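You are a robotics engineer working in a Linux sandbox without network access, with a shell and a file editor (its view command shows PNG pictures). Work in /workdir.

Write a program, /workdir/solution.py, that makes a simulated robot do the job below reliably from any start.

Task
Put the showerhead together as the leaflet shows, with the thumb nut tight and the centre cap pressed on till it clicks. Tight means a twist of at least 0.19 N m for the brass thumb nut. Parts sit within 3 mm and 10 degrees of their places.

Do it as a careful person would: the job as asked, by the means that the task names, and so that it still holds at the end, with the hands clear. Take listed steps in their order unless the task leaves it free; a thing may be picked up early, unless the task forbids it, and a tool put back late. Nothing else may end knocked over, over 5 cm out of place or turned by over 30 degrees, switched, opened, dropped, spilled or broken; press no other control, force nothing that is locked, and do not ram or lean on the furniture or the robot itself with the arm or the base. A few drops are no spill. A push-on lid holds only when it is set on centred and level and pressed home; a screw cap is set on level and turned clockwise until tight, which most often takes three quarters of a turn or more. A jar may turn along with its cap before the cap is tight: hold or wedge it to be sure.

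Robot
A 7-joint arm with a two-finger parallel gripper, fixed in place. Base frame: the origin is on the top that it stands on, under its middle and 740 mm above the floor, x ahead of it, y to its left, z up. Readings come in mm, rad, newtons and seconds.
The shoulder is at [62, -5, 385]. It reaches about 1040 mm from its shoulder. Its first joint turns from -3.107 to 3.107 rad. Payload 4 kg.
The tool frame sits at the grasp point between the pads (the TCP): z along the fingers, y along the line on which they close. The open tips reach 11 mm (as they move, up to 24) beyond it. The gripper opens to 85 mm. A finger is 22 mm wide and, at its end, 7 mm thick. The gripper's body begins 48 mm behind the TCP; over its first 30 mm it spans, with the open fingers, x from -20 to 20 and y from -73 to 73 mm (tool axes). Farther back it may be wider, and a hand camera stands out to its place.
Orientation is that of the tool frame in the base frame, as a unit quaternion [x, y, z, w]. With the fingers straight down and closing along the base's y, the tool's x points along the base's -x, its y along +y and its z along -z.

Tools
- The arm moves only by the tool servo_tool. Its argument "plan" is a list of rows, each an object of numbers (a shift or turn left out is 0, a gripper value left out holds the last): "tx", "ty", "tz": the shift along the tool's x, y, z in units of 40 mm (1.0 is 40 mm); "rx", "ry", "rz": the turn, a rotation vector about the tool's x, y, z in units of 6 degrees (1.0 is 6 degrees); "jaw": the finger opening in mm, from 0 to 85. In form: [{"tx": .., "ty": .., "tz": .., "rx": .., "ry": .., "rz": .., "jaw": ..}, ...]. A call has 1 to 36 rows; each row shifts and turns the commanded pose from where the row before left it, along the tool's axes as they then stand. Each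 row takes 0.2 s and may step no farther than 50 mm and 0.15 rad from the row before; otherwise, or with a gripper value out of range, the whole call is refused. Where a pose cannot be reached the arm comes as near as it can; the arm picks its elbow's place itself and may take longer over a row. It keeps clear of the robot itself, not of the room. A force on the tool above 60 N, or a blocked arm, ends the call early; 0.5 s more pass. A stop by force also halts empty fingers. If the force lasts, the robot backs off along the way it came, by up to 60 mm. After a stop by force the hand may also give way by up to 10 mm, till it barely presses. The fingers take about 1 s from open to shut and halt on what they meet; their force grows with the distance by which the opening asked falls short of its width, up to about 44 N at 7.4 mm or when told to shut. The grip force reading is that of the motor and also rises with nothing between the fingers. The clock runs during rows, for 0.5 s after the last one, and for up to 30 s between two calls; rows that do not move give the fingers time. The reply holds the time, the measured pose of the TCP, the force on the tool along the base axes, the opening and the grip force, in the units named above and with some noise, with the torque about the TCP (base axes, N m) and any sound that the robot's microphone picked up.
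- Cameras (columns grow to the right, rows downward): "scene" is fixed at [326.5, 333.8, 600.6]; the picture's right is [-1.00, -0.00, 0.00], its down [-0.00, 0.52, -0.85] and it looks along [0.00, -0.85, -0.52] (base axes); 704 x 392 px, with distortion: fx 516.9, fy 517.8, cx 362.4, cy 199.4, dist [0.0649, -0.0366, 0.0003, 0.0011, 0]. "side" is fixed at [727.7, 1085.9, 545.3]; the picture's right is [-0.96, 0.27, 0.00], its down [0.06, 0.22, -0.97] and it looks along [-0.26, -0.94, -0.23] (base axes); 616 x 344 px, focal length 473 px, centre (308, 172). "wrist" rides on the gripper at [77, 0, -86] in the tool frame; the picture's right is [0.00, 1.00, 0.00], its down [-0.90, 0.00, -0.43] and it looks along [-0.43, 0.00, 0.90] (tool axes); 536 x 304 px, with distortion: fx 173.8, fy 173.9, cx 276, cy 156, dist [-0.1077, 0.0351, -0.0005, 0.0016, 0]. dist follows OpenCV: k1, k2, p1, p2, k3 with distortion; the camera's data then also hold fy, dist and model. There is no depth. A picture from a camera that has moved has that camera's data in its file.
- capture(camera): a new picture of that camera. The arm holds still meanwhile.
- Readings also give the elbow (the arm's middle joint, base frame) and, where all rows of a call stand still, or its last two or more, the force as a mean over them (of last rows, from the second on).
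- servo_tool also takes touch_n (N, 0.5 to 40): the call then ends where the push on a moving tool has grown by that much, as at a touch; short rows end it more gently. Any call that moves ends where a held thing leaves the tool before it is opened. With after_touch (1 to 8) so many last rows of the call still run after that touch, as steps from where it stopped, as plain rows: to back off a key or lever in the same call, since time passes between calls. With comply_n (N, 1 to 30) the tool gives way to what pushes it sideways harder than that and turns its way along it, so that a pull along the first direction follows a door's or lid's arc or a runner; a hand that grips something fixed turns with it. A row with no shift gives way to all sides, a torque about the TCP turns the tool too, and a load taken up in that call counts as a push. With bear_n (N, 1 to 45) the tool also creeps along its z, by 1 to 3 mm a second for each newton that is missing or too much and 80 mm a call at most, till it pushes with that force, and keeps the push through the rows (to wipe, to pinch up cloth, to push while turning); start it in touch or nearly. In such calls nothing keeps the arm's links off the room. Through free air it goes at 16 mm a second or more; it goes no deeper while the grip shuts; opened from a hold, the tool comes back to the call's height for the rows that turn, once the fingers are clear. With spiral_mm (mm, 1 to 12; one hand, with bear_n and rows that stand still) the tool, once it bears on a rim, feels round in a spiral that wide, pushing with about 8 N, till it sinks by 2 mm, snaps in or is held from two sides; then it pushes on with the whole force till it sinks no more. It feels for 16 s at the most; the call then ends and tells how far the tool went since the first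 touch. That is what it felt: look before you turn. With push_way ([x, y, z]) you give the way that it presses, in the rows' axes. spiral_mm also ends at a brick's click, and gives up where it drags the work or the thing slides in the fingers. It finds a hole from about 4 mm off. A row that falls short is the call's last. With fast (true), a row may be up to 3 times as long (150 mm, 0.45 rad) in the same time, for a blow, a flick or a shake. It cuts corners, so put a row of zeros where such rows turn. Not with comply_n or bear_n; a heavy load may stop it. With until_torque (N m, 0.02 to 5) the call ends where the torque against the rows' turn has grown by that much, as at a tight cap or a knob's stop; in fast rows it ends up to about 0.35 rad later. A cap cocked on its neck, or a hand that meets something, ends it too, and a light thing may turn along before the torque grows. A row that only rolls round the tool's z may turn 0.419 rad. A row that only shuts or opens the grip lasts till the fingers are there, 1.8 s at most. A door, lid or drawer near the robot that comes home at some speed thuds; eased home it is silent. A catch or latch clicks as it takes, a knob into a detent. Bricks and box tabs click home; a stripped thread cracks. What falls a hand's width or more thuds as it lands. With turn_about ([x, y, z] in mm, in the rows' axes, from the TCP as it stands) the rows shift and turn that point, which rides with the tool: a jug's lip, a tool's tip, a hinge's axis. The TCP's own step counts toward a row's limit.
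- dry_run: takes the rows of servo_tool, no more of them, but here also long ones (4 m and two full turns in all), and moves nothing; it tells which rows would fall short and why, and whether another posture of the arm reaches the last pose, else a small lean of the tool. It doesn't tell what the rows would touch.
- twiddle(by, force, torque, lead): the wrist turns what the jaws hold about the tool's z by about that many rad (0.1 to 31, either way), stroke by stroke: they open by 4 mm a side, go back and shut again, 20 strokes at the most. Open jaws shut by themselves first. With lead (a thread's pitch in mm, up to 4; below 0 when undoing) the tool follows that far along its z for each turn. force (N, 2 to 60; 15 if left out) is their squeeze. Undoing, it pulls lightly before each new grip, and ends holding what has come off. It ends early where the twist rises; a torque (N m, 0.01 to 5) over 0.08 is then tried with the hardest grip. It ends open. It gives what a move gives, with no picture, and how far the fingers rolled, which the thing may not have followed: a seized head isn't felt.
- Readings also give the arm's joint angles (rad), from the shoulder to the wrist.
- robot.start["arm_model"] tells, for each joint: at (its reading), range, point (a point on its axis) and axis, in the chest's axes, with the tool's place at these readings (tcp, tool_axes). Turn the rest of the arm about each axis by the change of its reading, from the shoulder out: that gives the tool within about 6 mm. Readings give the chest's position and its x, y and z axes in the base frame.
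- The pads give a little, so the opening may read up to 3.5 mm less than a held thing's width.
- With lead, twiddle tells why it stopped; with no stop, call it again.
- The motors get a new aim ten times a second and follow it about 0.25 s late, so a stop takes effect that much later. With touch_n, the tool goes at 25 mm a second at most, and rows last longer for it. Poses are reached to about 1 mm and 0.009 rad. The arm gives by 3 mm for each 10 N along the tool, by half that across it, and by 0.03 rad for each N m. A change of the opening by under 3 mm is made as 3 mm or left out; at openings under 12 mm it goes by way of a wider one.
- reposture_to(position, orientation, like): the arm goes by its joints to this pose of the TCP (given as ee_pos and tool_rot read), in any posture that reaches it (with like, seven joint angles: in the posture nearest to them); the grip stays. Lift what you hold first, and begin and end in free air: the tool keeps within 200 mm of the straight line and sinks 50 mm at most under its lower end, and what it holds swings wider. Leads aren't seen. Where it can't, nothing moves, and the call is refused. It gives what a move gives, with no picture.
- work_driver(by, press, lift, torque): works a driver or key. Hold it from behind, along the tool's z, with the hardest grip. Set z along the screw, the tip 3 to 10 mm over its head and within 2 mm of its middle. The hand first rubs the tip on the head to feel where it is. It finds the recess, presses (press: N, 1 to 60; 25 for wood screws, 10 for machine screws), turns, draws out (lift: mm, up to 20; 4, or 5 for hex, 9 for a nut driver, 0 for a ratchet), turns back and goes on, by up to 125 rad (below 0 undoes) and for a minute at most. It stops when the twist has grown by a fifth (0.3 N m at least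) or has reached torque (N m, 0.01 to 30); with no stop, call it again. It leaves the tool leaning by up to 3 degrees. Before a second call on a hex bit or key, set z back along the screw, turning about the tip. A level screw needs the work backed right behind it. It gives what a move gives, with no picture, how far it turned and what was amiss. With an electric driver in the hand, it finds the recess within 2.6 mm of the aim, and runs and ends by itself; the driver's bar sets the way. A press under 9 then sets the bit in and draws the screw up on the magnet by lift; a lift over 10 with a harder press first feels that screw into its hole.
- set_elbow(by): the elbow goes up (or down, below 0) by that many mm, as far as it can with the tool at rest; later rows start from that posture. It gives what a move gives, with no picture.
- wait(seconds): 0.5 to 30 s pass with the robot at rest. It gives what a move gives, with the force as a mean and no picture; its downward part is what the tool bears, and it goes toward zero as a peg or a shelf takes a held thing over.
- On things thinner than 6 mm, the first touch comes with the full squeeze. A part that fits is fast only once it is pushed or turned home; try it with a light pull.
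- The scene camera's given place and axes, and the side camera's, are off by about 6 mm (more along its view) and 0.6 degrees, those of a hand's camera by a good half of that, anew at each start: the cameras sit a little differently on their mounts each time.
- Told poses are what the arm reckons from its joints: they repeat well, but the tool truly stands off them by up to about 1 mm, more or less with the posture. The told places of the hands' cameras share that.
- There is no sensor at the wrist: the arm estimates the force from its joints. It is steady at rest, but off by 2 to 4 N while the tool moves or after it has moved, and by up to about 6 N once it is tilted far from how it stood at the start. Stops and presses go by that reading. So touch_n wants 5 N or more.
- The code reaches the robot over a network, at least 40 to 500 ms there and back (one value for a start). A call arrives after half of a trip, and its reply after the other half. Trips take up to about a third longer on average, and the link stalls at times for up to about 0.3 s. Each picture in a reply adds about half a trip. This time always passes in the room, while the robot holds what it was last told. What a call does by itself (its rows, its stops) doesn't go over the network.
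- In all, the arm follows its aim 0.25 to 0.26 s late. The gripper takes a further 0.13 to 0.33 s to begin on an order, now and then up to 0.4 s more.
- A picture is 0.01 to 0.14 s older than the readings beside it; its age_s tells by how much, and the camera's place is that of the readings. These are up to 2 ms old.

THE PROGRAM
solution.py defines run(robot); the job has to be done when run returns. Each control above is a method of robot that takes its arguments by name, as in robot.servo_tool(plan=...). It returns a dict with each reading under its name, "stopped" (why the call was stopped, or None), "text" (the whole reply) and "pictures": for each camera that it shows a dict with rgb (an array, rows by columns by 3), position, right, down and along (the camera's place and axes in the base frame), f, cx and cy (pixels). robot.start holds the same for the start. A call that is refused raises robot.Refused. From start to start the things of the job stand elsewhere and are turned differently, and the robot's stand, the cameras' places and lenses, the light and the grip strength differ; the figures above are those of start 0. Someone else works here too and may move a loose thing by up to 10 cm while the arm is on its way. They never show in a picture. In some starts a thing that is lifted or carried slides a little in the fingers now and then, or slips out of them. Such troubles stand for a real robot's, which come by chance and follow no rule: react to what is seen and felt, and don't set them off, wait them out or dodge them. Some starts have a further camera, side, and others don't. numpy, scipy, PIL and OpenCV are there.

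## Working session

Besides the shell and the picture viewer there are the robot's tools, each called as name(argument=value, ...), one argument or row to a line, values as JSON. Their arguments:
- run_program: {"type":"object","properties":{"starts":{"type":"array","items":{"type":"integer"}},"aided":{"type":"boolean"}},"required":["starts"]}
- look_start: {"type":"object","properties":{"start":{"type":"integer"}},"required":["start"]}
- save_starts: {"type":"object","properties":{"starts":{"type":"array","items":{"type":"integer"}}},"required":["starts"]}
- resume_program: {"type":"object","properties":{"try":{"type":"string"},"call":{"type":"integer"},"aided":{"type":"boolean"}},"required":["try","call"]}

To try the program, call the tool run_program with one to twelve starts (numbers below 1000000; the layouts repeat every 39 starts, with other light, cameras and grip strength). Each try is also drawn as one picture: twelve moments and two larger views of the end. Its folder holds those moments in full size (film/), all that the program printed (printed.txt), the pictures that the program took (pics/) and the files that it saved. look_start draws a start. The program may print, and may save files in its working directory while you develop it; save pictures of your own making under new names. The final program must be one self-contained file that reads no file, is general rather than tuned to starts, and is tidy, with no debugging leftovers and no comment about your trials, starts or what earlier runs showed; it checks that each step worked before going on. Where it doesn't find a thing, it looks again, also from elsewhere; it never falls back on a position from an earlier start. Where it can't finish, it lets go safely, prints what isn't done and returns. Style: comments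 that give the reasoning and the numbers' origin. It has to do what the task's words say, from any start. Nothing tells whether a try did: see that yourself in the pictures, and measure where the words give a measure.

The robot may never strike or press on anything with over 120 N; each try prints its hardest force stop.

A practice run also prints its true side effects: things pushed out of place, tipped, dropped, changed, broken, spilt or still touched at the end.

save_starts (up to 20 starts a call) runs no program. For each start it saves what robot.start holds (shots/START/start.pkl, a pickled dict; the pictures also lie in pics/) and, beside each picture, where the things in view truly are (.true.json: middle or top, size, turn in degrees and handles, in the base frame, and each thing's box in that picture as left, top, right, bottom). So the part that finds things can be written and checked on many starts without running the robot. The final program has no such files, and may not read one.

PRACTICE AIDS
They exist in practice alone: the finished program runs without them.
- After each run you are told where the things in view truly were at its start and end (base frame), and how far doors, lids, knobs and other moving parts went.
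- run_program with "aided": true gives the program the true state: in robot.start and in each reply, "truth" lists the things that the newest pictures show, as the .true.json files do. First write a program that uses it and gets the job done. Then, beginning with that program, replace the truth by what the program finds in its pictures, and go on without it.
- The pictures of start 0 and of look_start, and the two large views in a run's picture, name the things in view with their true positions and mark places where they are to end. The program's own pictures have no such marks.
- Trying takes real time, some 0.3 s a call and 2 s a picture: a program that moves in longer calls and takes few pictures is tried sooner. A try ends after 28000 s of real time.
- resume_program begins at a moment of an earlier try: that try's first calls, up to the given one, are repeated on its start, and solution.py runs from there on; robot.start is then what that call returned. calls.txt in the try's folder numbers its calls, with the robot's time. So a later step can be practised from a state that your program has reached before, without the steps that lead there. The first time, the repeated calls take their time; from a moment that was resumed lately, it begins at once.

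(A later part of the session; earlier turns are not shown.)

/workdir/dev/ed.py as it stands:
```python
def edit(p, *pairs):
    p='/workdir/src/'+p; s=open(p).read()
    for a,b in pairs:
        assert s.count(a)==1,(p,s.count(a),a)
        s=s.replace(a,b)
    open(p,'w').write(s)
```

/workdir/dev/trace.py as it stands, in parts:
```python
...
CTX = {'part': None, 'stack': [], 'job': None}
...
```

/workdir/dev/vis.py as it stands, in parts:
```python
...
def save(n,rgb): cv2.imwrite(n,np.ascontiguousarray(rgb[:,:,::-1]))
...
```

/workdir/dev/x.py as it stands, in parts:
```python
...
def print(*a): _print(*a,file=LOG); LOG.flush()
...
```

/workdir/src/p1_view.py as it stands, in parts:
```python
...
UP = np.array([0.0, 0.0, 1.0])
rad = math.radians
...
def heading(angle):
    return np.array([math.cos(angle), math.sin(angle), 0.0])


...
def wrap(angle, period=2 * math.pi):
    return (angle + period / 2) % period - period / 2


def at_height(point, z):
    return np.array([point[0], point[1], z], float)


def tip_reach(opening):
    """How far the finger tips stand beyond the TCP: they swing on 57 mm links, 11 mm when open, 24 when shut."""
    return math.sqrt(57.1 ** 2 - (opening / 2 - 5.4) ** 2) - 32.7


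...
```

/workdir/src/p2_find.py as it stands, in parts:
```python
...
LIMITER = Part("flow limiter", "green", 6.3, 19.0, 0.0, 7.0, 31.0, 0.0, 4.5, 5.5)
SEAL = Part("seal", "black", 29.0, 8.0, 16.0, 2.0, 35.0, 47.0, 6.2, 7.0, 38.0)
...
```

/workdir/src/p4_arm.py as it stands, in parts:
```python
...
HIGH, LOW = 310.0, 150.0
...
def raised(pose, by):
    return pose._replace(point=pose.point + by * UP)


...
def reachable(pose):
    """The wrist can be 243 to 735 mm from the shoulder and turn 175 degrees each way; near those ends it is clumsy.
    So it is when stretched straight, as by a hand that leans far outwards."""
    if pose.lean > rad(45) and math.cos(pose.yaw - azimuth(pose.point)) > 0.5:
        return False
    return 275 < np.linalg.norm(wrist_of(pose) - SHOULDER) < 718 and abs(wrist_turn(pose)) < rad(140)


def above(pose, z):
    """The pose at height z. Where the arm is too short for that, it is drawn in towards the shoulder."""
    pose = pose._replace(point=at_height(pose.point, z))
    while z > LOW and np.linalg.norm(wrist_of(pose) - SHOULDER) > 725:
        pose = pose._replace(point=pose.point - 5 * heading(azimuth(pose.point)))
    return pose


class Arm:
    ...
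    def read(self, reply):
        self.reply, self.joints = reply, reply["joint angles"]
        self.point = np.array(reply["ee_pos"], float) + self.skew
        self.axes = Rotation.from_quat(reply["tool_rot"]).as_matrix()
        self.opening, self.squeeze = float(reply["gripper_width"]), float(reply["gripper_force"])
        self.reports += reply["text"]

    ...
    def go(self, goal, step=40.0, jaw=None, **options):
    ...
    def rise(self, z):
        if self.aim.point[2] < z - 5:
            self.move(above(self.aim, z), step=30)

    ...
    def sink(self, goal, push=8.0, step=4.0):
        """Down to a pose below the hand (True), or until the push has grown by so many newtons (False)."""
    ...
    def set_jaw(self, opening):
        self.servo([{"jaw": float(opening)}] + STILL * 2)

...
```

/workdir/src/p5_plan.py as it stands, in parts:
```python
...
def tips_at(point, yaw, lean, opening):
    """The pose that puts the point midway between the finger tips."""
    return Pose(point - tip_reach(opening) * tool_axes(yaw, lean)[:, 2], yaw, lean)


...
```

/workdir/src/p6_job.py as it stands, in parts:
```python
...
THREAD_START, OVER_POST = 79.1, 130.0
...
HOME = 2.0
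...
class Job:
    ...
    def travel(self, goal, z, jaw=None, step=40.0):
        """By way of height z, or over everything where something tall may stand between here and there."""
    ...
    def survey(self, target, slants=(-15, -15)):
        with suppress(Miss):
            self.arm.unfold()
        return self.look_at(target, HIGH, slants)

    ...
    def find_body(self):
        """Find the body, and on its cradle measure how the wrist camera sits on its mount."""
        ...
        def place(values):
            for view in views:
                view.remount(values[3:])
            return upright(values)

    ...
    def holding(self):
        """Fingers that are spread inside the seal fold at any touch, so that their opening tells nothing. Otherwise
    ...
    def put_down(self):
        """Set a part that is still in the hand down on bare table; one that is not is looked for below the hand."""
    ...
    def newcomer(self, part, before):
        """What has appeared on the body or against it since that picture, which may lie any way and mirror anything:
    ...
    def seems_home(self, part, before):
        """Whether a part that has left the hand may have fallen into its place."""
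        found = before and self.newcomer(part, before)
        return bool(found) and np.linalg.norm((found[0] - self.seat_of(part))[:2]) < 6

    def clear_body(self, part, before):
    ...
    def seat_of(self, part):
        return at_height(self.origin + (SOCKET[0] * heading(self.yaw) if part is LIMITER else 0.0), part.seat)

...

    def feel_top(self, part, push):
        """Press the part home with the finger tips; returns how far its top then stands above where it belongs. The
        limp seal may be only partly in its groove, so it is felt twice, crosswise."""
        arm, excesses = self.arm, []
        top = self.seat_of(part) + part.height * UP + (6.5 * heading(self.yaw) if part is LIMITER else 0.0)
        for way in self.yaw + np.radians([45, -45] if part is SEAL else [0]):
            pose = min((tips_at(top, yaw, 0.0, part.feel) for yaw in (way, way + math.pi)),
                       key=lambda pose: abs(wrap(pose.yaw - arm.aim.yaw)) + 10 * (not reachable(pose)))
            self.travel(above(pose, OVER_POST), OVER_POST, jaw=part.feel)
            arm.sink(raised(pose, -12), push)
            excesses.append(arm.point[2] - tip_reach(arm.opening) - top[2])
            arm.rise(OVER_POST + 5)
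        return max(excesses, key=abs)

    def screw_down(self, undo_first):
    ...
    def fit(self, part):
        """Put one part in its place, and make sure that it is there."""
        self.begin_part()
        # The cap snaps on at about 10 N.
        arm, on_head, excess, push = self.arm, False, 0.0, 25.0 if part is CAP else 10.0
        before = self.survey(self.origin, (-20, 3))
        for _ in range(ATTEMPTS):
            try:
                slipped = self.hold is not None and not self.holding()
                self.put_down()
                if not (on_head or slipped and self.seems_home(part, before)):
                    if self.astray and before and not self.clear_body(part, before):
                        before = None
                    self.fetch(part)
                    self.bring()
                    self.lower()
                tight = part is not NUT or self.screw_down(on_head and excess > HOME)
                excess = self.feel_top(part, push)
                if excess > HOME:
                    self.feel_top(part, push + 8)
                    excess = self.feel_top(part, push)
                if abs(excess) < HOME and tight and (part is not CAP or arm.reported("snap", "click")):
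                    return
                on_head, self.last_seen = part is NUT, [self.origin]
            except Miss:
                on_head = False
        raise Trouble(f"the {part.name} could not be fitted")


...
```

View /workdir/dev/o.png

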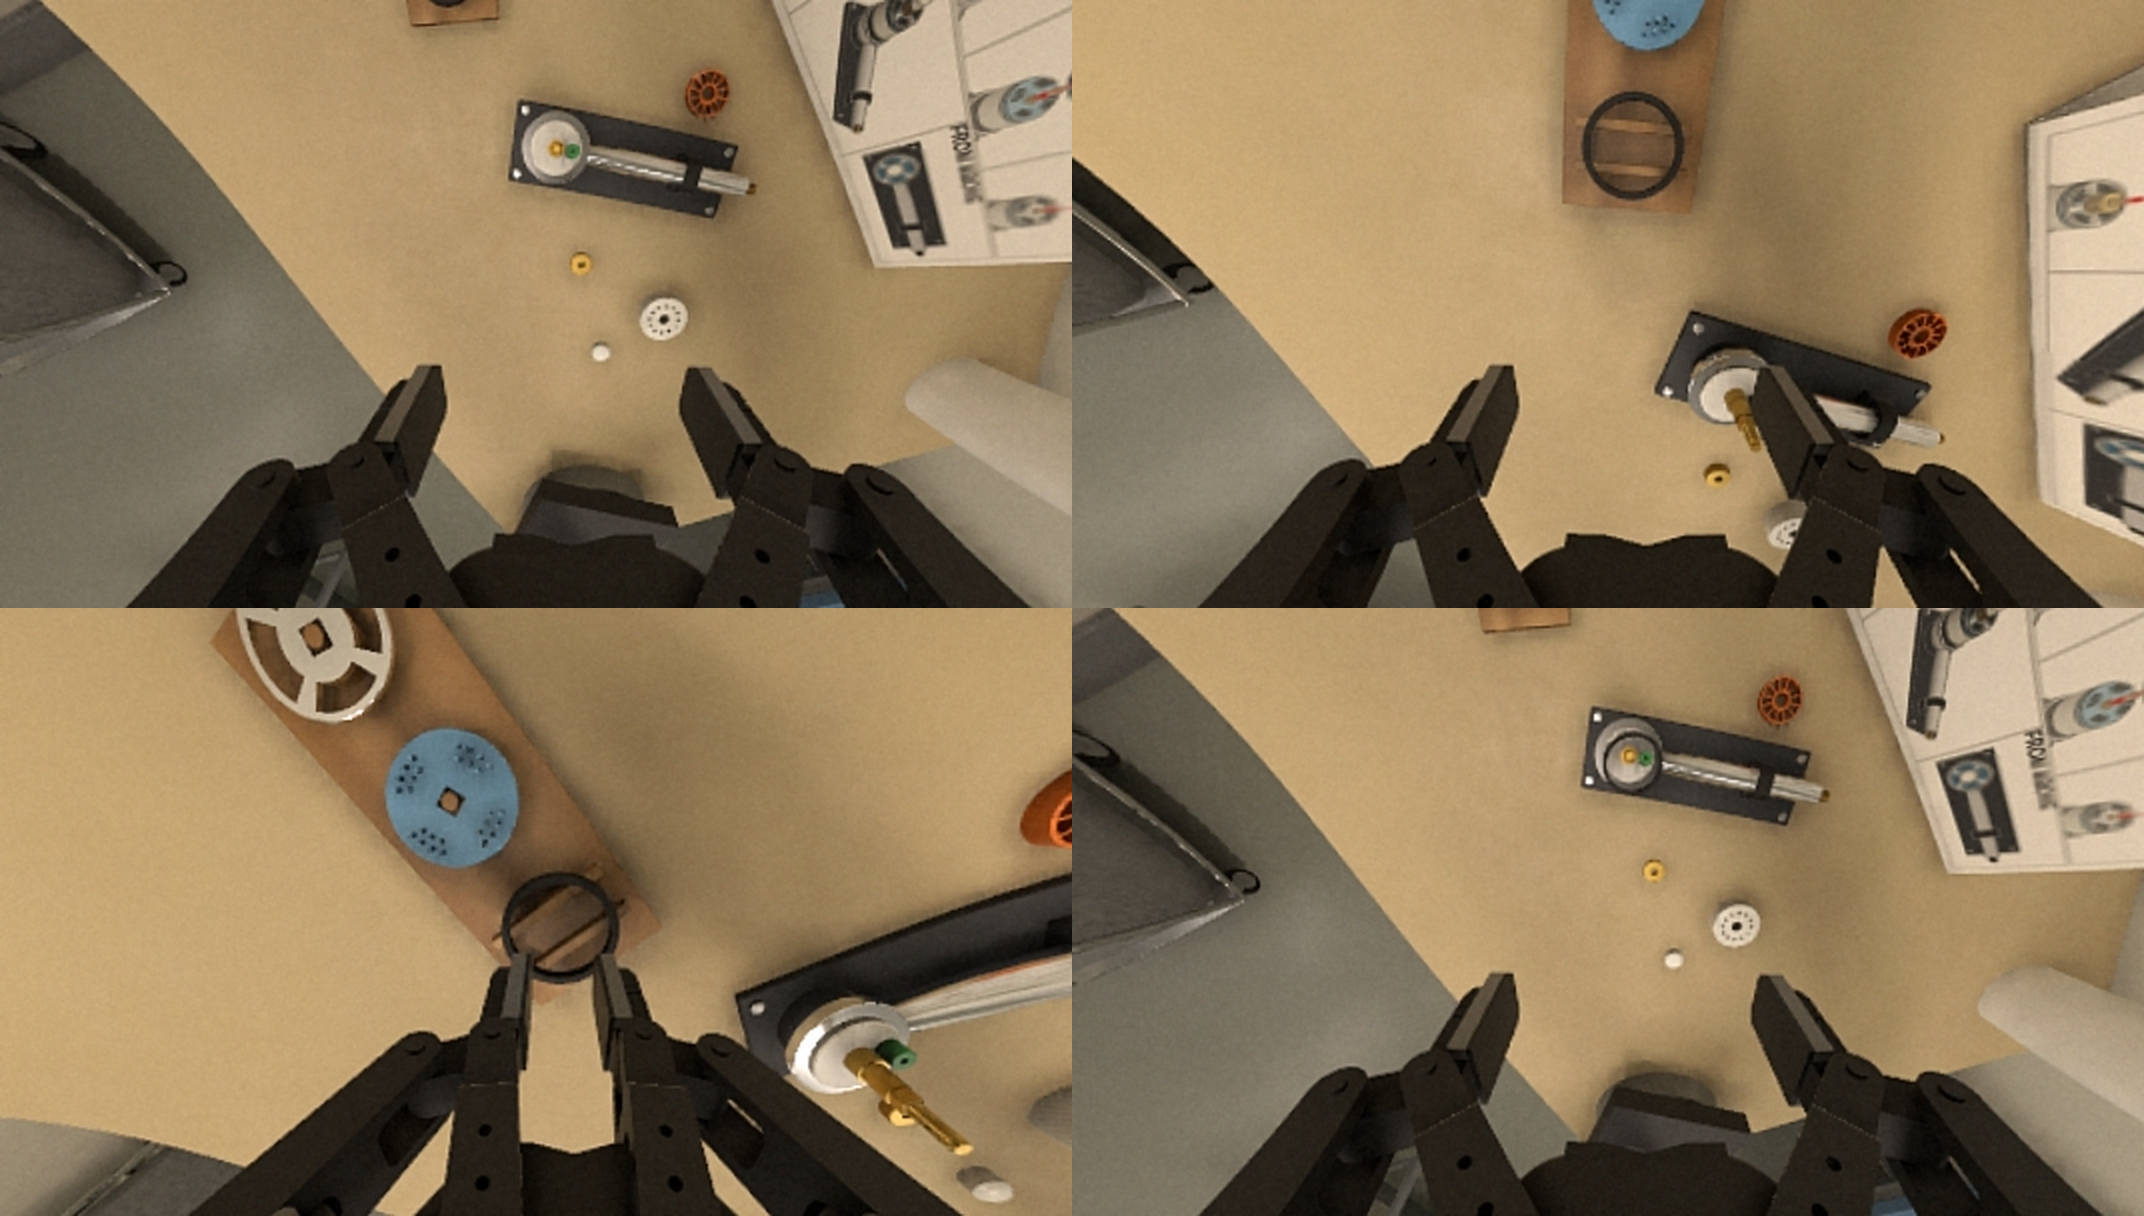

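View /workdir/runs/057_start124/film.png

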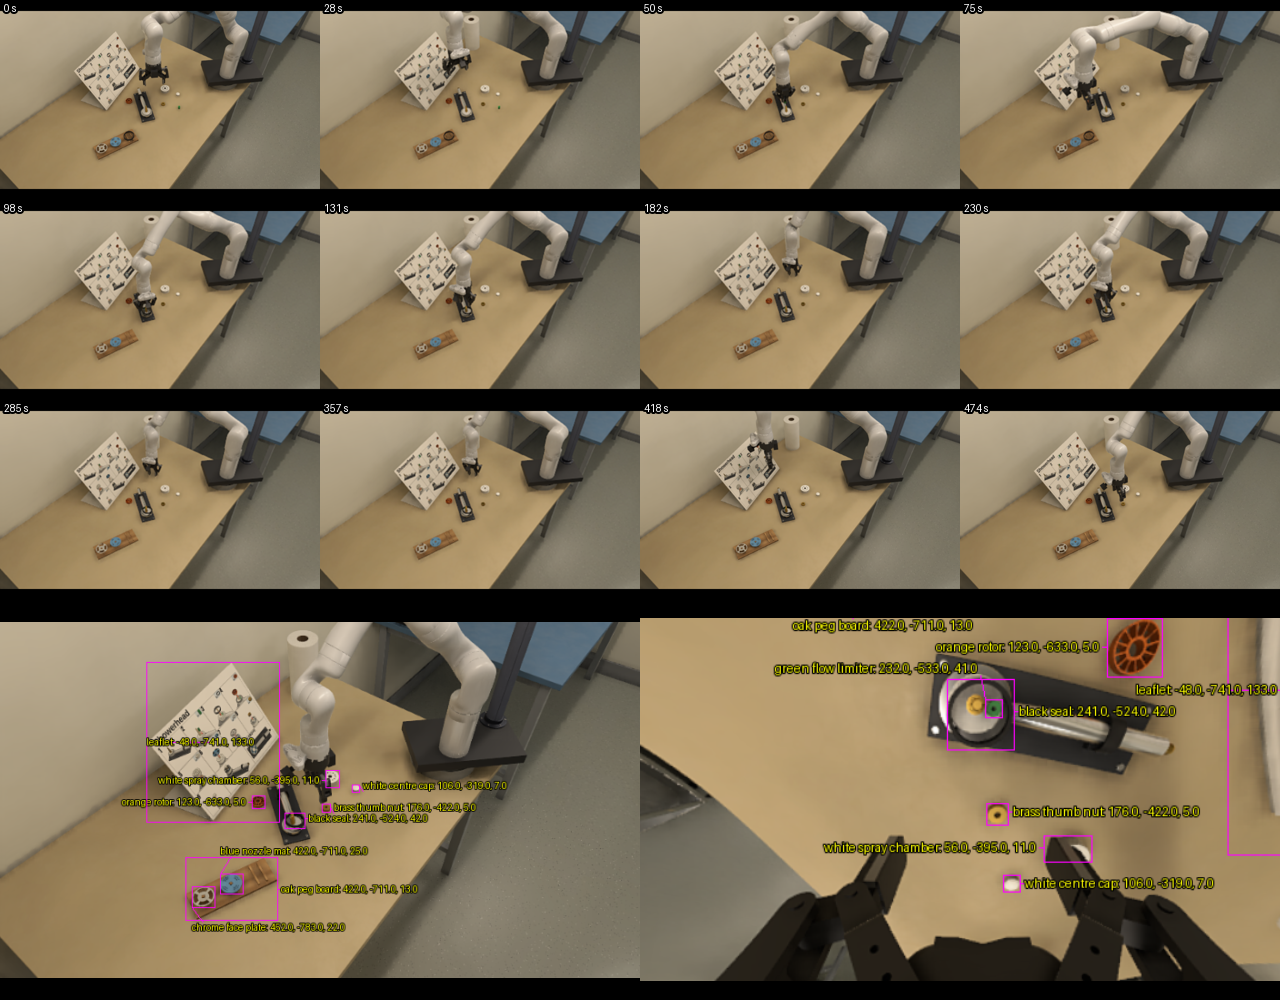

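```bash
cd /workdir; sed -n 113,150p runs/057_start124/log.txt | cut -c1-240; sed -n 54,66p runs/057_start124/calls.txt; for d in runs/054_* runs/057_*; do echo $d $(grep -A70 "> fit seal" $d/log.txt | grep -B1 -m1 "< feel_down" | sed 's/.*servo/servo/' | cut -c1-190 | tr '\n' ' ' | sed 's/J3.*touch_n//'); done
```

```text
   #57 t93 servo1 [ 244.86 -529.98  123.2 ] F [-0.8 -1.4  1.1] Tz -0.02 w 38.3 g 0.1 J3 -0.56 J7 1.06 e620   
   #58 t98 servo18 [ 244.56 -531.18   64.6 ] F [-1.8  0.5  2.9] Tz -0.06 w 38.3 g 0.2 J3 -0.51 J7 1.05 e587 {'touch_n': 8.0} ["stopped in row 18: touch; the commanded pose now lies on the row's line, as far along as the tool got"] foot 40.2
  < feel_down 5.19
  > release 
   #59 t98 servo1 [ 244.36 -530.28   64.9 ] F [-1.7  0.   2.1] Tz -0.05 w 38.0 g 0.1 J3 -0.51 J7 1.05 e587   
   #60 t100 servo3 [ 244.16 -529.58   66.4 ] F [-0.9  0.5  2.5] Tz -0.1 w 25.9 g 0.0 J3 -0.51 J7 1.05 e588   
   #61 t101 servo3 [ 244.16 -530.38   79.9 ] F [-0.1 -0.3  0. ] Tz -0.12 w 26.5 g 0.2 J3 -0.52 J7 1.06 e596   
   #62 t102 servo2 [ 243.86 -529.48  129.3 ] F [-0.9 -1.1 -0.5] Tz 0.05 w 26.5 g 0.1 J3 -0.56 J7 1.08 e625   
 > feel_top seal 10.00 
  #63 t104 servo7 [ 246.86 -530.28  129.  ] F [-0.5 -0.3  1.1] Tz -0.13 w 47.2 g 0.1 J3 -0.70 J7 1.70 e606   
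  #64 t108 servo20 [ 246.66 -530.08   69.5 ] F [ 0.1 -0.7  2.9] Tz 0.05 w 46.8 g 0.1 J3 -0.64 J7 1.67 e575 {'touch_n': 10.0} ["stopped in row 18: touch; the commanded pose now lies on the row's line, as far along as the tool got"] 
  #65 t110 servo3 [ 246.26 -529.58  134.5 ] F [ 0.4 -0.8  0.7] Tz -0.11 w 47.2 g 0.0 J3 -0.69 J7 1.71 e613   
  #66 t113 servo13 [ 247.76 -530.08  129.5 ] F [-1.  -0.2  0.4] Tz -0.08 w 47.2 g 0.0 J3 -0.31 J7 0.39 e639   
  #67 t117 servo20 [ 246.46 -530.98   69.5 ] F [-0.1  0.   2. ] Tz -0.11 w 46.1 g 0.0 J3 -0.29 J7 0.37 e605 {'touch_n': 10.0} ["stopped in row 18: touch; the commanded pose now lies on the row's line, as far along as the tool got"] 
  #68 t118 servo3 [ 247.26 -530.58  134.9 ] F [-0.1  0.  -1. ] Tz -0.09 w 46.8 g 0.1 J3 -0.31 J7 0.40 e642   
 < feel_top 5.01
 > feel_top seal 18.00 
  #69 t122 servo13 [ 246.56 -529.98  129.4 ] F [-0.9 -1.2 -0.4] Tz -0.14 w 46.8 g 0.1 J3 0.09 J7 -0.87 e647   
  #70 t127 servo20 [ 246.46 -530.48   64.6 ] F [-1.   0.7  4. ] Tz -0.13 w 47.2 g 1.0 J3 0.10 J7 -0.87 e608 {'touch_n': 18.0} ["stopped in row 20: touch; the commanded pose now lies on the row's line, as far along as the tool got"] 
  #71 t128 servo3 [ 246.56 -529.88  134.4 ] F [-0.2  0.9 -0.6] Tz -0.1 w 46.8 g 0.0 J3 0.11 J7 -0.86 e651   
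  #72 t131 servo13 [ 246.56 -530.48  129.4 ] F [-0.8 -0.6  0.5] Tz -0.19 w 46.8 g 0.0 J3 -0.28 J7 0.40 e641   
  #73 t136 servo20 [ 247.36 -530.58   69.3 ] F [-0.8  0.8  2.7] Tz -0.02 w 46.8 g 1.1 J3 -0.25 J7 0.39 e608 {'touch_n': 18.0} ["stopped in row 20: touch; the commanded pose now lies on the row's line, as far along as the tool got"] 
  #74 t137 servo3 [ 247.46 -530.38  134.  ] F [-1.1 -0.3  0.7] Tz -0.07 w 46.1 g 0.0 J3 -0.27 J7 0.42 e644   
 < feel_top 4.81
 > feel_top seal 10.00 
  #75 t140 servo13 [ 246.66 -530.38  130.1 ] F [-0.9 -0.9  0.4] Tz -0.05 w 46.1 g 0.0 J3 0.13 J7 -0.85 e647   
  #76 t145 servo20 [ 247.36 -529.68   62.3 ] F [-0.6 -0.8 -0.2] Tz -0.07 w 46.1 g 0.0 J3 0.12 J7 -0.83 e608 {'touch_n': 10.0} ["stopped in row 20: touch; the commanded pose now lies on the row's line, as far along as the tool got"] 
  #77 t146 servo3 [ 247.56 -530.48  136.  ] F [ 0.4 -0.8 -0.2] Tz -0.12 w 46.1 g 0.0 J3 0.14 J7 -0.84 e650   
  #78 t150 servo13 [ 246.56 -530.58  130.3 ] F [-0.6  0.1  0.2] Tz -0.05 w 46.1 g 0.1 J3 -0.26 J7 0.42 e643   
  #79 t154 servo20 [ 247.56 -530.98   69.5 ] F [-0.8 -2.   1.4] Tz -0.1 w 46.1 g 0.0 J3 -0.22 J7 0.41 e608 {'touch_n': 10.0} ["stopped in row 19: touch; the commanded pose now lies on the row's line, as far along as the tool got"] 
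  #80 t155 servo3 [ 246.86 -530.08  135.  ] F [ 1.1 -2.6  0. ] Tz -0.16 w 46.1 g 0.0 J3 -0.24 J7 0.43 e646   
 < feel_top 4.89
 > put_down 
  #81 t156 servo1 [ 246.76 -530.28  149.9 ] F [-0.4 -1.1  1. ] Tz -0.06 w 46.1 g 0.1 J3 -0.25 J7 0.44 e653   
 > clear_body seal view 
  > newcomer seal view 
   #82 t158 servo6 [ 246.36 -529.98  309.8 ] F [-0.8 -1.1  1. ] Tz -0.14 w 46.1 g 0.0 J3 -0.30 J7 0.48 e708   
   #83 t160 servo5 [ 222.06 -457.08  311.  ] F [-0.9 -0.7  0.3] Tz -0.12 w 85.1 g 0.0 J3 -0.15 J7 -0.08 e753   
54 87.2 s servo_tool
55 88.5 s servo_tool
56 92.3 s servo_tool
57 93.1 s servo_tool
58 97.5 s servo_tool
59 98.3 s servo_tool
60 100.0 s servo_tool
61 101.2 s servo_tool
62 102.2 s servo_tool
63 104.3 s servo_tool
64 108.5 s servo_tool
65 109.8 s servo_tool
66 113.0 s servo_tool
runs/054_start101 servo18 [ 353.64 -423.29 60.58] F [-1.8 -1. 3.5] Tz -0.03 w 40.0 g 0.0 ': 8.0} ["stopped in row 18: touch; the commanded pose now lies on the row's line, a < feel_down 1.39
runs/054_start102 servo18 [249.92 350.99 62.19] F [ 1.5 -2.1 2.4] Tz 0.03 w 38.1 g 0.0 ': 8.0} ["stopped in row 18: touch; the commanded pose now lies on the row's line, as fa < feel_down 2.19
runs/054_start103 servo18 [ 213.85 -495.59 62.63] F [-0.9 -1.2 2.2] Tz 0.02 w 35.4 g 0.0 ': 8.0} ["stopped in row 18: touch; the commanded pose now lies on the row's line, as < feel_down 2.79
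runs/054_start104 servo18 [ 248.98 -529.63 61.47] F [1.1 0.2 0.4] Tz 0.08 w 38.7 g 0.0 ': 8.0} ["stopped in row 18: touch; the commanded pose now lies on the row's line, as fa < feel_down 1.60
runs/054_start105 servo18 [ 247.68 -390.04 62.19] F [-0.7 0.7 4.4] Tz 0.27 w 36.4 g 0.1 ': 8.0} ["stopped in row 18: touch; the commanded pose now lies on the row's line, as < feel_down 1.79
runs/054_start106 servo18 [ 211.29 -424.96 61.52] F [1.4 0.7 3.1] Tz 0.07 w 39.2 g 0.0 ': 8.0} ["stopped in row 18: touch; the commanded pose now lies on the row's line, as fa < feel_down 1.90
runs/054_start107 servo18 [ 211.8 -354.27 60.97] F [ 2.2 -0.3 2.5] Tz 0.06 w 39.2 g 0.1 ': 8.0} ["stopped in row 18: touch; the commanded pose now lies on the row's line, as < feel_down 1.00
runs/054_start108 servo18 [212.05 494.02 62.35] F [ 0.8 -1. 1.5] Tz 0.07 w 38.5 g 0.0 ': 8.0} ["stopped in row 18: touch; the commanded pose now lies on the row's line, as fa < feel_down 2.39
runs/054_start109 servo18 [ 316.87 -458.6 61.7 ] F [-0.7 1.3 3.5] Tz 0.17 w 35.7 g 0.1 ': 8.0} ["stopped in row 18: touch; the commanded pose now lies on the row's line, as < feel_down 2.10
runs/054_start110 servo18 [ 245.58 -531.61 62.77] F [-2.2 0.3 3. ] Tz -0.05 w 38.0 g 0.0 ': 8.0} ["stopped in row 18: touch; the commanded pose now lies on the row's line, a < feel_down 2.70
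runs/054_start111 servo18 [ 177.15 -530.33 62.27] F [-2.4 0.6 2.7] Tz -0.2 w 38.1 g 0.0 ': 8.0} ["stopped in row 18: touch; the commanded pose now lies on the row's line, as < feel_down 3.09
runs/054_start112 servo18 [450.59 150.35 61.85] F [0.8 2. 3.3] Tz 0.22 w 37.6 g 0.0 ': 8.0} ["stopped in row 18: touch; the commanded pose now lies on the row's line, as far a < feel_down 1.90
runs/057_start113 servo18 [ 176.97 -530.49 61.01] F [-0.6 -0.5 1.5] Tz 0.19 w 39.3 g 0.1 ': 8.0} ["stopped in row 18: touch; the commanded pose now lies on the row's line, as < feel_down 1.20
runs/057_start114 servo18 [ 176.12 -458.91 62.38] F [-0.9 0. 1.8] Tz 0.03 w 38.5 g 0.1 ': 8.0} ["stopped in row 18: touch; the commanded pose now lies on the row's line, as < feel_down 2.19
runs/057_start115 servo18 [ 550.8 -150.8 62.05] F [-0.9 -0.8 1.1] Tz 0.05 w 38.8 g 0.0 ': 8.0} ["stopped in row 18: touch; the commanded pose now lies on the row's line, as < feel_down 2.20
runs/057_start116 servo18 [ 212.65 -495.79 61.09] F [0.5 1.8 0.9] Tz -0.1 w 39.1 g 0.0 ': 8.0} ["stopped in row 18: touch; the commanded pose now lies on the row's line, as fa < feel_down 1.59
runs/057_start117 servo18 [ 212.94 -425.17 63.03] F [-0.6 0.1 2.9] Tz -0.01 w 32.9 g 0.0 ': 8.0} ["stopped in row 18: touch; the commanded pose now lies on the row's line, a < feel_down 3.60
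runs/057_start118 servo18 [ 352.76 -424.21 61.88] F [ 0.4 -0.7 1.2] Tz -0.02 w 38.4 g 0.1 ': 8.0} ["stopped in row 18: touch; the commanded pose now lies on the row's line, a < feel_down 1.70
runs/057_start119 servo18 [ 209.65 -565.14 62.59] F [0.3 1.1 1.3] Tz -0.09 w 37.2 g 2.2 ': 8.0} ["stopped in row 18: touch; the commanded pose now lies on the row's line, as f < feel_down 3.89
runs/057_start120 servo18 [ 317.68 -459.52 62.35] F [-0.5 -1.6 1.3] Tz 0.05 w 34.3 g 0.1 ': 8.0} ["stopped in row 18: touch; the commanded pose now lies on the row's line, as < feel_down 2.59
runs/057_start121 servo18 [ 318.17 -458.83 61.91] F [1.1 0.6 1.1] Tz 0.09 w 38.9 g 0.1 ': 8.0} ["stopped in row 18: touch; the commanded pose now lies on the row's line, as fa < feel_down 1.80
runs/057_start122 servo18 [ 318.3 -458.4 62.71] F [-2.1 1.3 -0.2] Tz -0.24 w 34.4 g 0.1 ': 8.0} ["stopped in row 18: touch; the commanded pose now lies on the row's line, a < feel_down 2.70
runs/057_start123 servo18 [ 247.32 -388.5 62.37] F [-0.2 -0.3 5.5] Tz -0.03 w 37.9 g 1.5 ': 8.0} ["stopped in row 18: touch; the commanded pose now lies on the row's line, a < feel_down 2.10
runs/057_start124 servo18 [ 244.56 -531.18 64.6 ] F [-1.8 0.5 2.9] Tz -0.06 w 38.3 g 0.2 ': 8.0} ["stopped in row 18: touch; the commanded pose now lies on the row's line, a < feel_down 5.19
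```

```bash
cd /workdir; cat > solution.py <<'E'
import pickle
def run(robot):
    print(robot.start['ee_pos'])
    robot.capture(camera='wrist')
    for k in range(4):
        r=robot.servo_tool(plan=[{'tz':0.1}]*4 if k<3 else [{'tz':0.1}]*3, touch_n=8.0)
        r=robot.capture(camera='wrist')
        print(r.get('ee_pos'), [ (t['centre'],t['foot_top_z'],t['tilt']) for t in r.get('truth',[]) if 'seal' in t['name']])
E
```

```text
(no output)
```

resume_program(
  try="runs/057_start124",
  call=56,
  aided=true,
)

```text
start 124: the program ran to its end; ended at 99 s after 9 calls; force stops 0; side effects: hs seal is still touched; picture: runs/058_start124/film.png
truly, at the start (base frame, mm): green flow limiter middle [219.0, -329.0, 10.0], turned -128.0 degrees; black seal middle [391.0, -639.0, 20.0], turned 113.0 degrees; orange rotor middle [123.0, -633.0, 5.0], turned 67.0 degrees; white spray chamber middle [56.0, -395.0, 11.0], turned -12.0 degrees; blue nozzle mat middle [421.0, -711.0, 25.0], turned 133.0 degrees; chrome face plate middle [451.0, -783.0, 22.0], turned 98.0 degrees; brass thumb nut middle [176.0, -422.0, 5.0], turned 98.0 degrees; white centre cap middle [106.0, -319.0, 7.0], turned -31.0 degrees; oak peg board middle [421.0, -711.0, 13.0], turned 113.0 degrees; leaflet middle [-48.0, -741.0, 133.0], turned 148.0 degrees
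truly, at the end (base frame, mm): green flow limiter middle [232.0, -533.0, 41.0], turned 126.0 degrees; black seal middle [248.0, -530.0, 39.0], turned -123.0 degrees; orange rotor middle [123.0, -633.0, 5.0], turned 67.0 degrees; white spray chamber middle [56.0, -395.0, 11.0], turned -12.0 degrees; blue nozzle mat middle [422.0, -711.0, 25.0], turned 133.0 degrees; chrome face plate middle [452.0, -783.0, 22.0], turned 98.0 degrees; brass thumb nut middle [176.0, -422.0, 5.0], turned 98.0 degrees; white centre cap middle [106.0, -319.0, 7.0], turned -31.0 degrees; oak peg board middle [422.0, -711.0, 13.0], turned 113.0 degrees; leaflet middle [-48.0, -741.0, 133.0], turned 148.0 degrees
[245.2, -531.3, 123.6]
None [([248.0, -527.0, 88.0], [81.0, 96.0], 7)]
None [([250.0, -527.0, 72.0], [65.0, 80.0], 7)]
None [([250.0, -527.0, 56.0], [49.0, 64.0], 6)]
None [([248.0, -530.0, 39.0], [35.0, 43.0], 0)]
```

```bash
cd /workdir; ls runs/058_start124/pics; cat > dev/m4.py <<'E'
import sys
from PIL import Image
fs=sys.argv[1:]
ims=[Image.open(f).crop((156,100,396,304)).resize((720,612),Image.LANCZOS) for f in fs]
o=Image.new('RGB',(720*min(3,len(ims)),612*((len(ims)+2)//3)))
for i,im in enumerate(ims): o.paste(im,((i%3)*720,(i//3)*612))
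o.thumbnail((1600,1600)); o.save('/workdir/dev/o.png')
E
python3 dev/m4.py $(ls runs/058_start124/pics/*wrist.png | tail -5)
```

```text
073_wrist.json
073_wrist.png
075_wrist.json
075_wrist.png
077_wrist.json
077_wrist.png
079_wrist.json
079_wrist.png
082_wrist.json
082_wrist.png
```

View /workdir/dev/o.png

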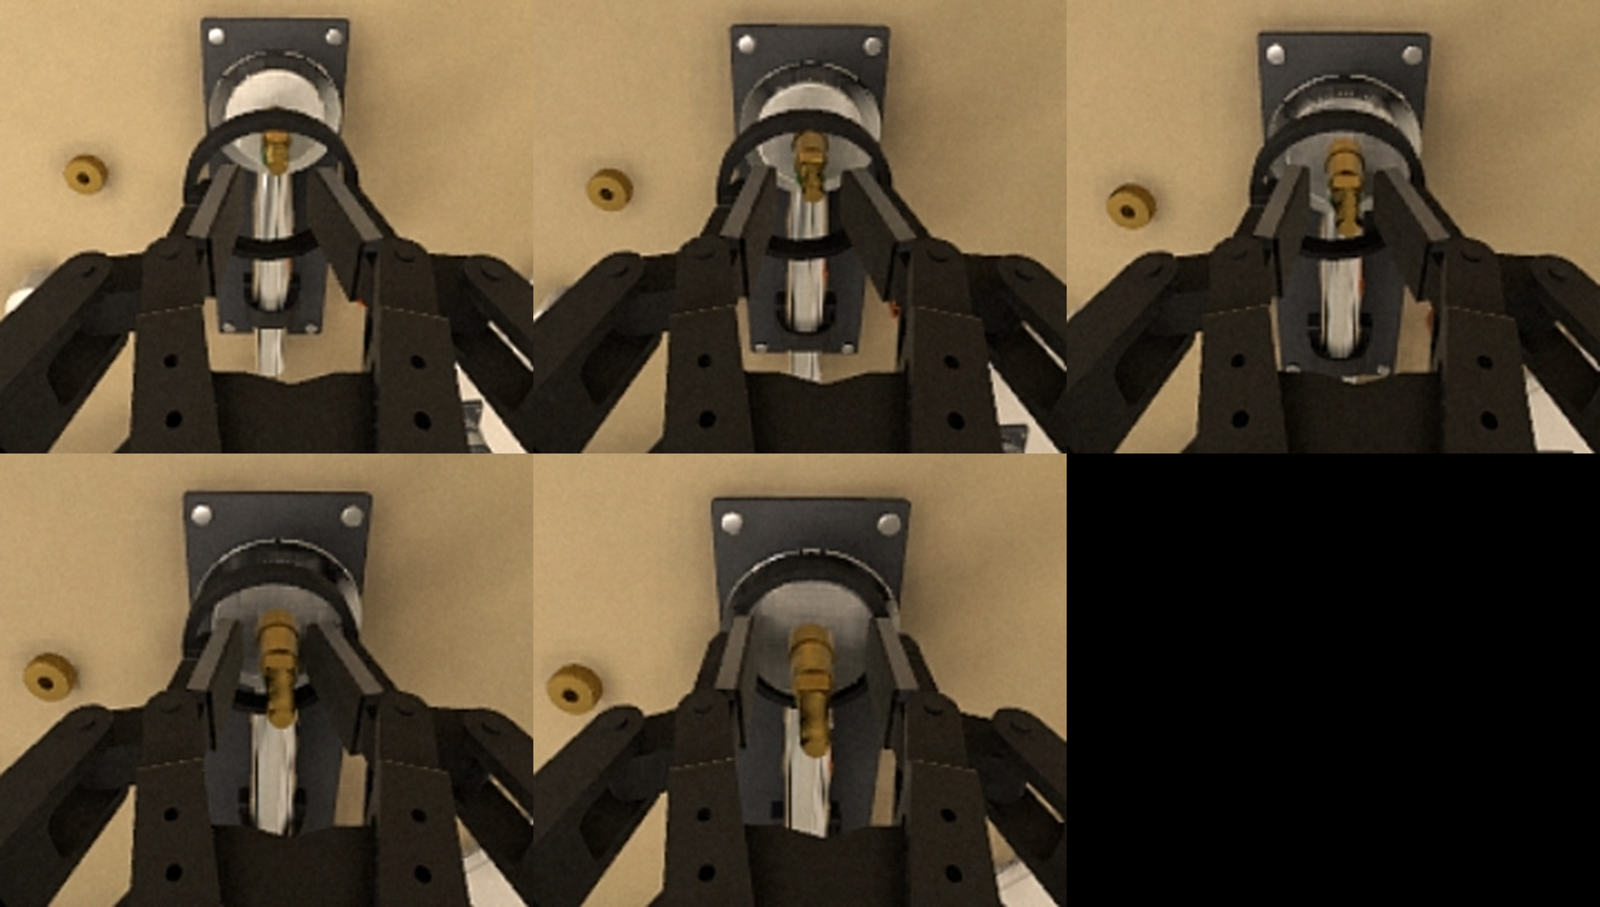

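```bash
cd /workdir; python3 - <<'E'
exec(open('dev/ed.py').read())
edit('p6_job.py',
('''        """Whether a part that has left the hand may have fallen into its place."""
        found = before and self.newcomer(part, before)
        return bool(found) and np.linalg.norm((found[0] - self.seat_of(part))[:2]) < 6
''','''        """Whether a part that has left the hand may have fallen into its place, or the seal anywhere round the post."""
        found = before and self.newcomer(part, before)
        return bool(found) and np.linalg.norm((found[0] - self.seat_of(part))[:2]) < (18 if part is SEAL else 6)
'''),
('''    def feel_top(self, part, push):
        """Press the part home with the finger tips; returns how far its top then stands above where it belongs. The
        limp seal may be only partly in its groove, so it is felt twice, crosswise."""
        arm, excesses = self.arm, []
        top = self.seat_of(part) + part.height * UP + (6.5 * heading(self.yaw) if part is LIMITER else 0.0)
        for way in self.yaw + np.radians([45, -45] if part is SEAL else [0]):
            pose = min((tips_at(top, yaw, 0.0, part.feel) for yaw in (way, way + math.pi)),
                       key=lambda pose: abs(wrap(pose.yaw - arm.aim.yaw)) + 10 * (not reachable(pose)))
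            self.travel(above(pose, OVER_POST), OVER_POST, jaw=part.feel)
            arm.sink(raised(pose, -12), push)
            excesses.append(arm.point[2] - tip_reach(arm.opening) - top[2])
            arm.rise(OVER_POST + 5)
        return max(excesses, key=abs)
''','''    def hover(self, point, degrees, opening):
        """Bring the hand above a point, at this angle to the handle or half a turn from it, whichever is nearer.
        Returns the pose that puts the finger tips at the point."""
        pose = min((tips_at(point, self.yaw + rad(degrees + about), 0.0, opening) for about in (0, 180)),
                   key=lambda pose: abs(wrap(pose.yaw - self.arm.aim.yaw)) + 10 * (not reachable(pose)))
        self.travel(above(pose, OVER_POST), OVER_POST, jaw=opening)
        return pose

    def feel_top(self, part, push):
        """Press the part home with the finger tips; returns how far its top then stands above where it belongs. The
        limp seal may be only partly in its groove, so it is felt twice, crosswise."""
        arm, excesses = self.arm, []
        top = self.seat_of(part) + part.height * UP + (6.5 * heading(self.yaw) if part is LIMITER else 0.0)
        for degrees in (45, -45) if part is SEAL else (0,):
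            arm.sink(raised(self.hover(top, degrees, part.feel), -12), push)
            excesses.append(arm.point[2] - tip_reach(arm.opening) - top[2])
            arm.rise(OVER_POST + 5)
        return max(excesses, key=abs)

    def centre_seal(self):
        """Shove a seal that lies beside its groove into it, with fingers that close to just its width, from three
        sides. The hand rises as they close, so that the tips stay 2 mm above the handle."""
        arm, level = self.arm, at_height(self.origin, 40.0)
        for degrees in (60, 0, -60):
            pose = self.hover(level, degrees, 85.0)
            if arm.sink(raised(pose, 1.0)):
                for opening in (76.0, 67.0, 2 * SEAL.radius):
                    arm.go(tips_at(level, pose.yaw, 0.0, opening))
                    arm.set_jaw(opening)
                arm.set_jaw(70)
            arm.rise(OVER_POST + 5)
'''),
('''                if excess > HOME:
                    self.feel_top(part, push + 8)
''','''                if excess > HOME:
                    if part is SEAL:
                        self.centre_seal()
                    self.feel_top(part, push + 8)
'''))
E
cat > dev/x_seal.py <<'E'


# ---------------- practice: seal lies off centre
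def _run(robot):
    job = Job(robot); job.arm.rise(LOW); job.find_body()
    CTX['part'] = SEAL
    def tr():
        job.survey(job.origin, (-20, 3))
    print(job.feel_top(SEAL, 10))
    job.centre_seal(); tr()
    print(job.feel_top(SEAL, 18))
    print(job.feel_top(SEAL, 10))
    job.put_down()
E
cat dev/b.sh; sh dev/b.sh dev/x_seal.py
```

```text
cd /workdir; cat src/p*.py dev/trace.py "$@" > solution.py; python3 -c "import ast;ast.parse(open('solution.py').read())"; python3 -m pyflakes solution.py 2>/dev/null
```

resume_program(
  try="runs/057_start124",
  call=62,
  aided=true,
)

```text
start 124: the program crashed; ended at 103 s after 1 calls; force stops 0; side effects: none; picture: runs/059_start124/film.png
truly, at the start (base frame, mm): green flow limiter middle [219.0, -329.0, 10.0], turned -128.0 degrees; black seal middle [391.0, -639.0, 20.0], turned 113.0 degrees; orange rotor middle [123.0, -633.0, 5.0], turned 67.0 degrees; white spray chamber middle [56.0, -395.0, 11.0], turned -12.0 degrees; blue nozzle mat middle [421.0, -711.0, 25.0], turned 133.0 degrees; chrome face plate middle [451.0, -783.0, 22.0], turned 98.0 degrees; brass thumb nut middle [176.0, -422.0, 5.0], turned 98.0 degrees; white centre cap middle [106.0, -319.0, 7.0], turned -31.0 degrees; oak peg board middle [421.0, -711.0, 13.0], turned 113.0 degrees; leaflet middle [-48.0, -741.0, 133.0], turned 148.0 degrees
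truly, at the end (base frame, mm): black seal middle [246.0, -528.0, 42.0], turned -130.0 degrees; orange rotor middle [123.0, -633.0, 5.0], turned 67.0 degrees; white spray chamber middle [56.0, -395.0, 11.0], turned -12.0 degrees; blue nozzle mat middle [422.0, -711.0, 25.0], turned 133.0 degrees; chrome face plate middle [452.0, -783.0, 22.0], turned 98.0 degrees; brass thumb nut middle [176.0, -422.0, 5.0], turned 98.0 degrees; white centre cap middle [106.0, -319.0, 7.0], turned -31.0 degrees; oak peg board middle [422.0, -711.0, 13.0], turned 113.0 degrees; leaflet middle [-48.0, -741.0, 133.0], turned 148.0 degrees
Traceback (most recent call last):
  File "solution.py", line 1614, in run
    spy = Spy(robot); _run(spy)
                      ~~~~^^^^^
  File "solution.py", line 1625, in _run
    job = Job(robot); job.arm.rise(LOW); job.find_body()
                                         ~~~~~~~~~~~~~^^
  File "solution.py", line 1575, in g
    r = f(*a, **k)
  File "solution.py", line 1095, in find_body
    for guess in self.guesses(lambda view: spot_body(view, ARM_AXIS, 950)):
                 ~~~~~~~~~~~~^^^^^^^^^^^^^^^^^^^^^^^^^^^^^^^^^^^^^^^^^^^^^
  File "solution.py", line 1088, in guesses
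    for number, place in enumerate(self.room.lookouts(visited[0] if visited else self.arm.point)):
                                   ~~~~~~~~~~~~~~~~~~^^^^^^^^^^^^^^^^^^^^^^^^^^^^^^^^^^^^^^^^^^^
  File "solution.py", line 908, in lookouts
    reach = np.linalg.norm(self.points - ARM_AXIS, axis=-1)
                           ~~~~~~~~~~~~^~~~~~~~~~
TypeError: unsupported operand type(s) for -: 'NoneType' and 'float'
```

```bash
cd /workdir; cat > dev/x_seal.py <<'E'


# ---------------- practice: seal lies off centre
def _run(robot):
    robot.start['pictures'] = {c: robot.r.capture(camera=c)['pictures'][c] for c in ('scene', 'wrist')}
    job = Job(robot); CTX['job'] = job; job.arm.rise(LOW); job.find_body()
    CTX['part'] = SEAL
    def tr():
        job.survey(job.origin, (-20, 3))
    print(job.feel_top(SEAL, 10)); tr()
    job.centre_seal(); tr()
    print(job.feel_top(SEAL, 18))
    print(job.feel_top(SEAL, 10))
    job.put_down()
E
sh dev/b.sh dev/x_seal.py
```

```text
(no output)
```

resume_program(
  try="runs/057_start124",
  call=62,
  aided=true,
)

```text
start 124: the program ran to its end; ended at 242 s after 75 calls; force stops 0; side effects: none; picture: runs/060_start124/film.png
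truly, at the start (base frame, mm): green flow limiter middle [219.0, -329.0, 10.0], turned -128.0 degrees; black seal middle [391.0, -639.0, 20.0], turned 113.0 degrees; orange rotor middle [123.0, -633.0, 5.0], turned 67.0 degrees; white spray chamber middle [56.0, -395.0, 11.0], turned -12.0 degrees; blue nozzle mat middle [421.0, -711.0, 25.0], turned 133.0 degrees; chrome face plate middle [451.0, -783.0, 22.0], turned 98.0 degrees; brass thumb nut middle [176.0, -422.0, 5.0], turned 98.0 degrees; white centre cap middle [106.0, -319.0, 7.0], turned -31.0 degrees; oak peg board middle [421.0, -711.0, 13.0], turned 113.0 degrees; leaflet middle [-48.0, -741.0, 133.0], turned 148.0 degrees
truly, at the end (base frame, mm): green flow limiter middle [232.0, -534.0, 41.0], turned 125.0 degrees; black seal middle [247.0, -530.0, 39.0], turned -132.0 degrees; orange rotor middle [123.0, -633.0, 5.0], turned 67.0 degrees; white spray chamber middle [56.0, -395.0, 11.0], turned -12.0 degrees; blue nozzle mat middle [422.0, -711.0, 25.0], turned 133.0 degrees; chrome face plate middle [452.0, -783.0, 22.0], turned 98.0 degrees; brass thumb nut middle [176.0, -422.0, 5.0], turned 98.0 degrees; white centre cap middle [106.0, -319.0, 7.0], turned -31.0 degrees; oak peg board middle [422.0, -711.0, 13.0], turned 113.0 degrees; leaflet middle [-48.0, -741.0, 133.0], turned 148.0 degrees
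5.132632026585945
0.22106304587030934
0.2559958776638993
```

resume_program(
  try="runs/057_start124",
  call=80,
  aided=true,
)

```text
start 124: the program crashed; ended at 187 s after 21 calls; force stops 0; side effects: none; picture: runs/061_start124/film.png
truly, at the start (base frame, mm): green flow limiter middle [219.0, -329.0, 10.0], turned -128.0 degrees; black seal middle [391.0, -639.0, 20.0], turned 113.0 degrees; orange rotor middle [123.0, -633.0, 5.0], turned 67.0 degrees; white spray chamber middle [56.0, -395.0, 11.0], turned -12.0 degrees; blue nozzle mat middle [421.0, -711.0, 25.0], turned 133.0 degrees; chrome face plate middle [451.0, -783.0, 22.0], turned 98.0 degrees; brass thumb nut middle [176.0, -422.0, 5.0], turned 98.0 degrees; white centre cap middle [106.0, -319.0, 7.0], turned -31.0 degrees; oak peg board middle [421.0, -711.0, 13.0], turned 113.0 degrees; leaflet middle [-48.0, -741.0, 133.0], turned 148.0 degrees
truly, at the end (base frame, mm): green flow limiter middle [232.0, -534.0, 41.0], turned 125.0 degrees; black seal middle [240.0, -524.0, 42.0], turned -135.0 degrees; orange rotor middle [123.0, -633.0, 5.0], turned 67.0 degrees; white spray chamber middle [56.0, -395.0, 11.0], turned -12.0 degrees; blue nozzle mat middle [422.0, -711.0, 25.0], turned 133.0 degrees; chrome face plate middle [452.0, -783.0, 22.0], turned 98.0 degrees; brass thumb nut middle [176.0, -422.0, 5.0], turned 98.0 degrees; white centre cap middle [106.0, -319.0, 7.0], turned -31.0 degrees; oak peg board middle [422.0, -711.0, 13.0], turned 113.0 degrees; leaflet middle [-48.0, -741.0, 133.0], turned 148.0 degrees
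Traceback (most recent call last):
  File "solution.py", line 1614, in run
    spy = Spy(robot); _run(spy)
                      ~~~~^^^^^
  File "solution.py", line 1630, in _run
    print(job.feel_top(SEAL, 10)); tr()
          ~~~~~~~~~~~~^^^^^^^^^^
  File "solution.py", line 1575, in g
    r = f(*a, **k)
  File "solution.py", line 1452, in feel_top
    arm.rise(OVER_POST + 5)
    ~~~~~~~~^^^^^^^^^^^^^^^
  File "solution.py", line 740, in rise
    self.move(above(self.aim, z), step=30)
    ~~~~~~~~~^^^^^^^^^^^^^^^^^^^^^^^^^^^^^
  File "solution.py", line 727, in move
    raise Miss(f"the arm was stopped ({self.reply['stopped']})")
<run_path>.Miss: the arm was stopped (stopped in row 2: the held thing left the tool; the commanded pose is now the measured one)
```

```bash
cd /workdir; python3 - <<'E'
exec(open('dev/ed.py').read())
edit('p6_job.py',
('''                slipped = self.hold is not None and not self.holding()
''','''                # The seal is easier to shove into its groove than to take off the head again.
                slipped = not self.holding() and (self.hold is not None or part is SEAL and self.astray)
'''))
E
cat > dev/x_seal.py <<'E'


# ---------------- practice: seal lies off centre
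def _run(robot):
    robot.start['pictures'] = {c: robot.r.capture(camera=c)['pictures'][c] for c in ('scene', 'wrist')}
    job = Job(robot); CTX['job'] = job; job.arm.rise(LOW); job.find_body()
    CTX['part'] = SEAL
    def tr():
        job.survey(job.origin, (-20, 3))
    tr()
    job.centre_seal(); tr()
    print(job.feel_top(SEAL, 18))
    print(job.feel_top(SEAL, 10))
    job.put_down()
E
sh dev/b.sh dev/x_seal.py
```

```text
(no output)
```

resume_program(
  try="runs/057_start124",
  call=80,
  aided=true,
)

```text
start 124: the program ran to its end; ended at 280 s after 69 calls; force stops 0; side effects: none; picture: runs/062_start124/film.png
truly, at the start (base frame, mm): green flow limiter middle [219.0, -329.0, 10.0], turned -128.0 degrees; black seal middle [391.0, -639.0, 20.0], turned 113.0 degrees; orange rotor middle [123.0, -633.0, 5.0], turned 67.0 degrees; white spray chamber middle [56.0, -395.0, 11.0], turned -12.0 degrees; blue nozzle mat middle [421.0, -711.0, 25.0], turned 133.0 degrees; chrome face plate middle [451.0, -783.0, 22.0], turned 98.0 degrees; brass thumb nut middle [176.0, -422.0, 5.0], turned 98.0 degrees; white centre cap middle [106.0, -319.0, 7.0], turned -31.0 degrees; oak peg board middle [421.0, -711.0, 13.0], turned 113.0 degrees; leaflet middle [-48.0, -741.0, 133.0], turned 148.0 degrees
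truly, at the end (base frame, mm): green flow limiter middle [232.0, -534.0, 41.0], turned 125.0 degrees; black seal middle [247.0, -530.0, 39.0], turned -128.0 degrees; orange rotor middle [123.0, -633.0, 5.0], turned 67.0 degrees; white spray chamber middle [56.0, -395.0, 11.0], turned -12.0 degrees; blue nozzle mat middle [422.0, -711.0, 25.0], turned 133.0 degrees; chrome face plate middle [452.0, -783.0, 22.0], turned 98.0 degrees; brass thumb nut middle [176.0, -422.0, 5.0], turned 98.0 degrees; white centre cap middle [106.0, -319.0, 7.0], turned -31.0 degrees; oak peg board middle [422.0, -711.0, 13.0], turned 113.0 degrees; leaflet middle [-48.0, -741.0, 133.0], turned 148.0 degrees
0.23534358461542837
0.06849870125026314
```

```bash
cd /workdir; sh dev/b.sh; cat dev/S.sh dev/nut.sh
```

```text
python3 /workdir/dev/s.py $1 | sed -E 's/ top[-+][01]\.[0-9]//g; s/G(-?[0-9]*) (1[3-6]|3[0-5])\.[0-9]/G\1/g; s/(flow|spray|nozzle|face|thumb|centre) //g; s/![a-z]* had fallen over!/FO/g; s/![a-z]* is not between fingers!/NB/g; s/![a-z]* sits askew in fingers!/ASK/g; s/![a-z]* is no longer where it was!/MOVED/g; s/ -?0\.[0-9]\b//g; s/( c)+ / c.. /g' | cut -c1-${2:-700}
for r in /workdir/runs/$1*; do if grep -aq "until_torque" $r/log.txt 2>/dev/null; then echo -n "$(basename $r) g=$(grep -a until_torque $r/log.txt | head -1 | sed -E 's/.* g ([0-9.]*).*/\1/') "; grep -a "until_torque" $r/log.txt | sed -E "s/.*until_torque': ([0-9.]*)\}(.*)/\2/; s/.*stopped in row /R/; s/: the .*//; s/^[^R].*$/-/; s/^$/-/" | tr '\n' ' ' | cut -c1-300; echo; fi; done
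```

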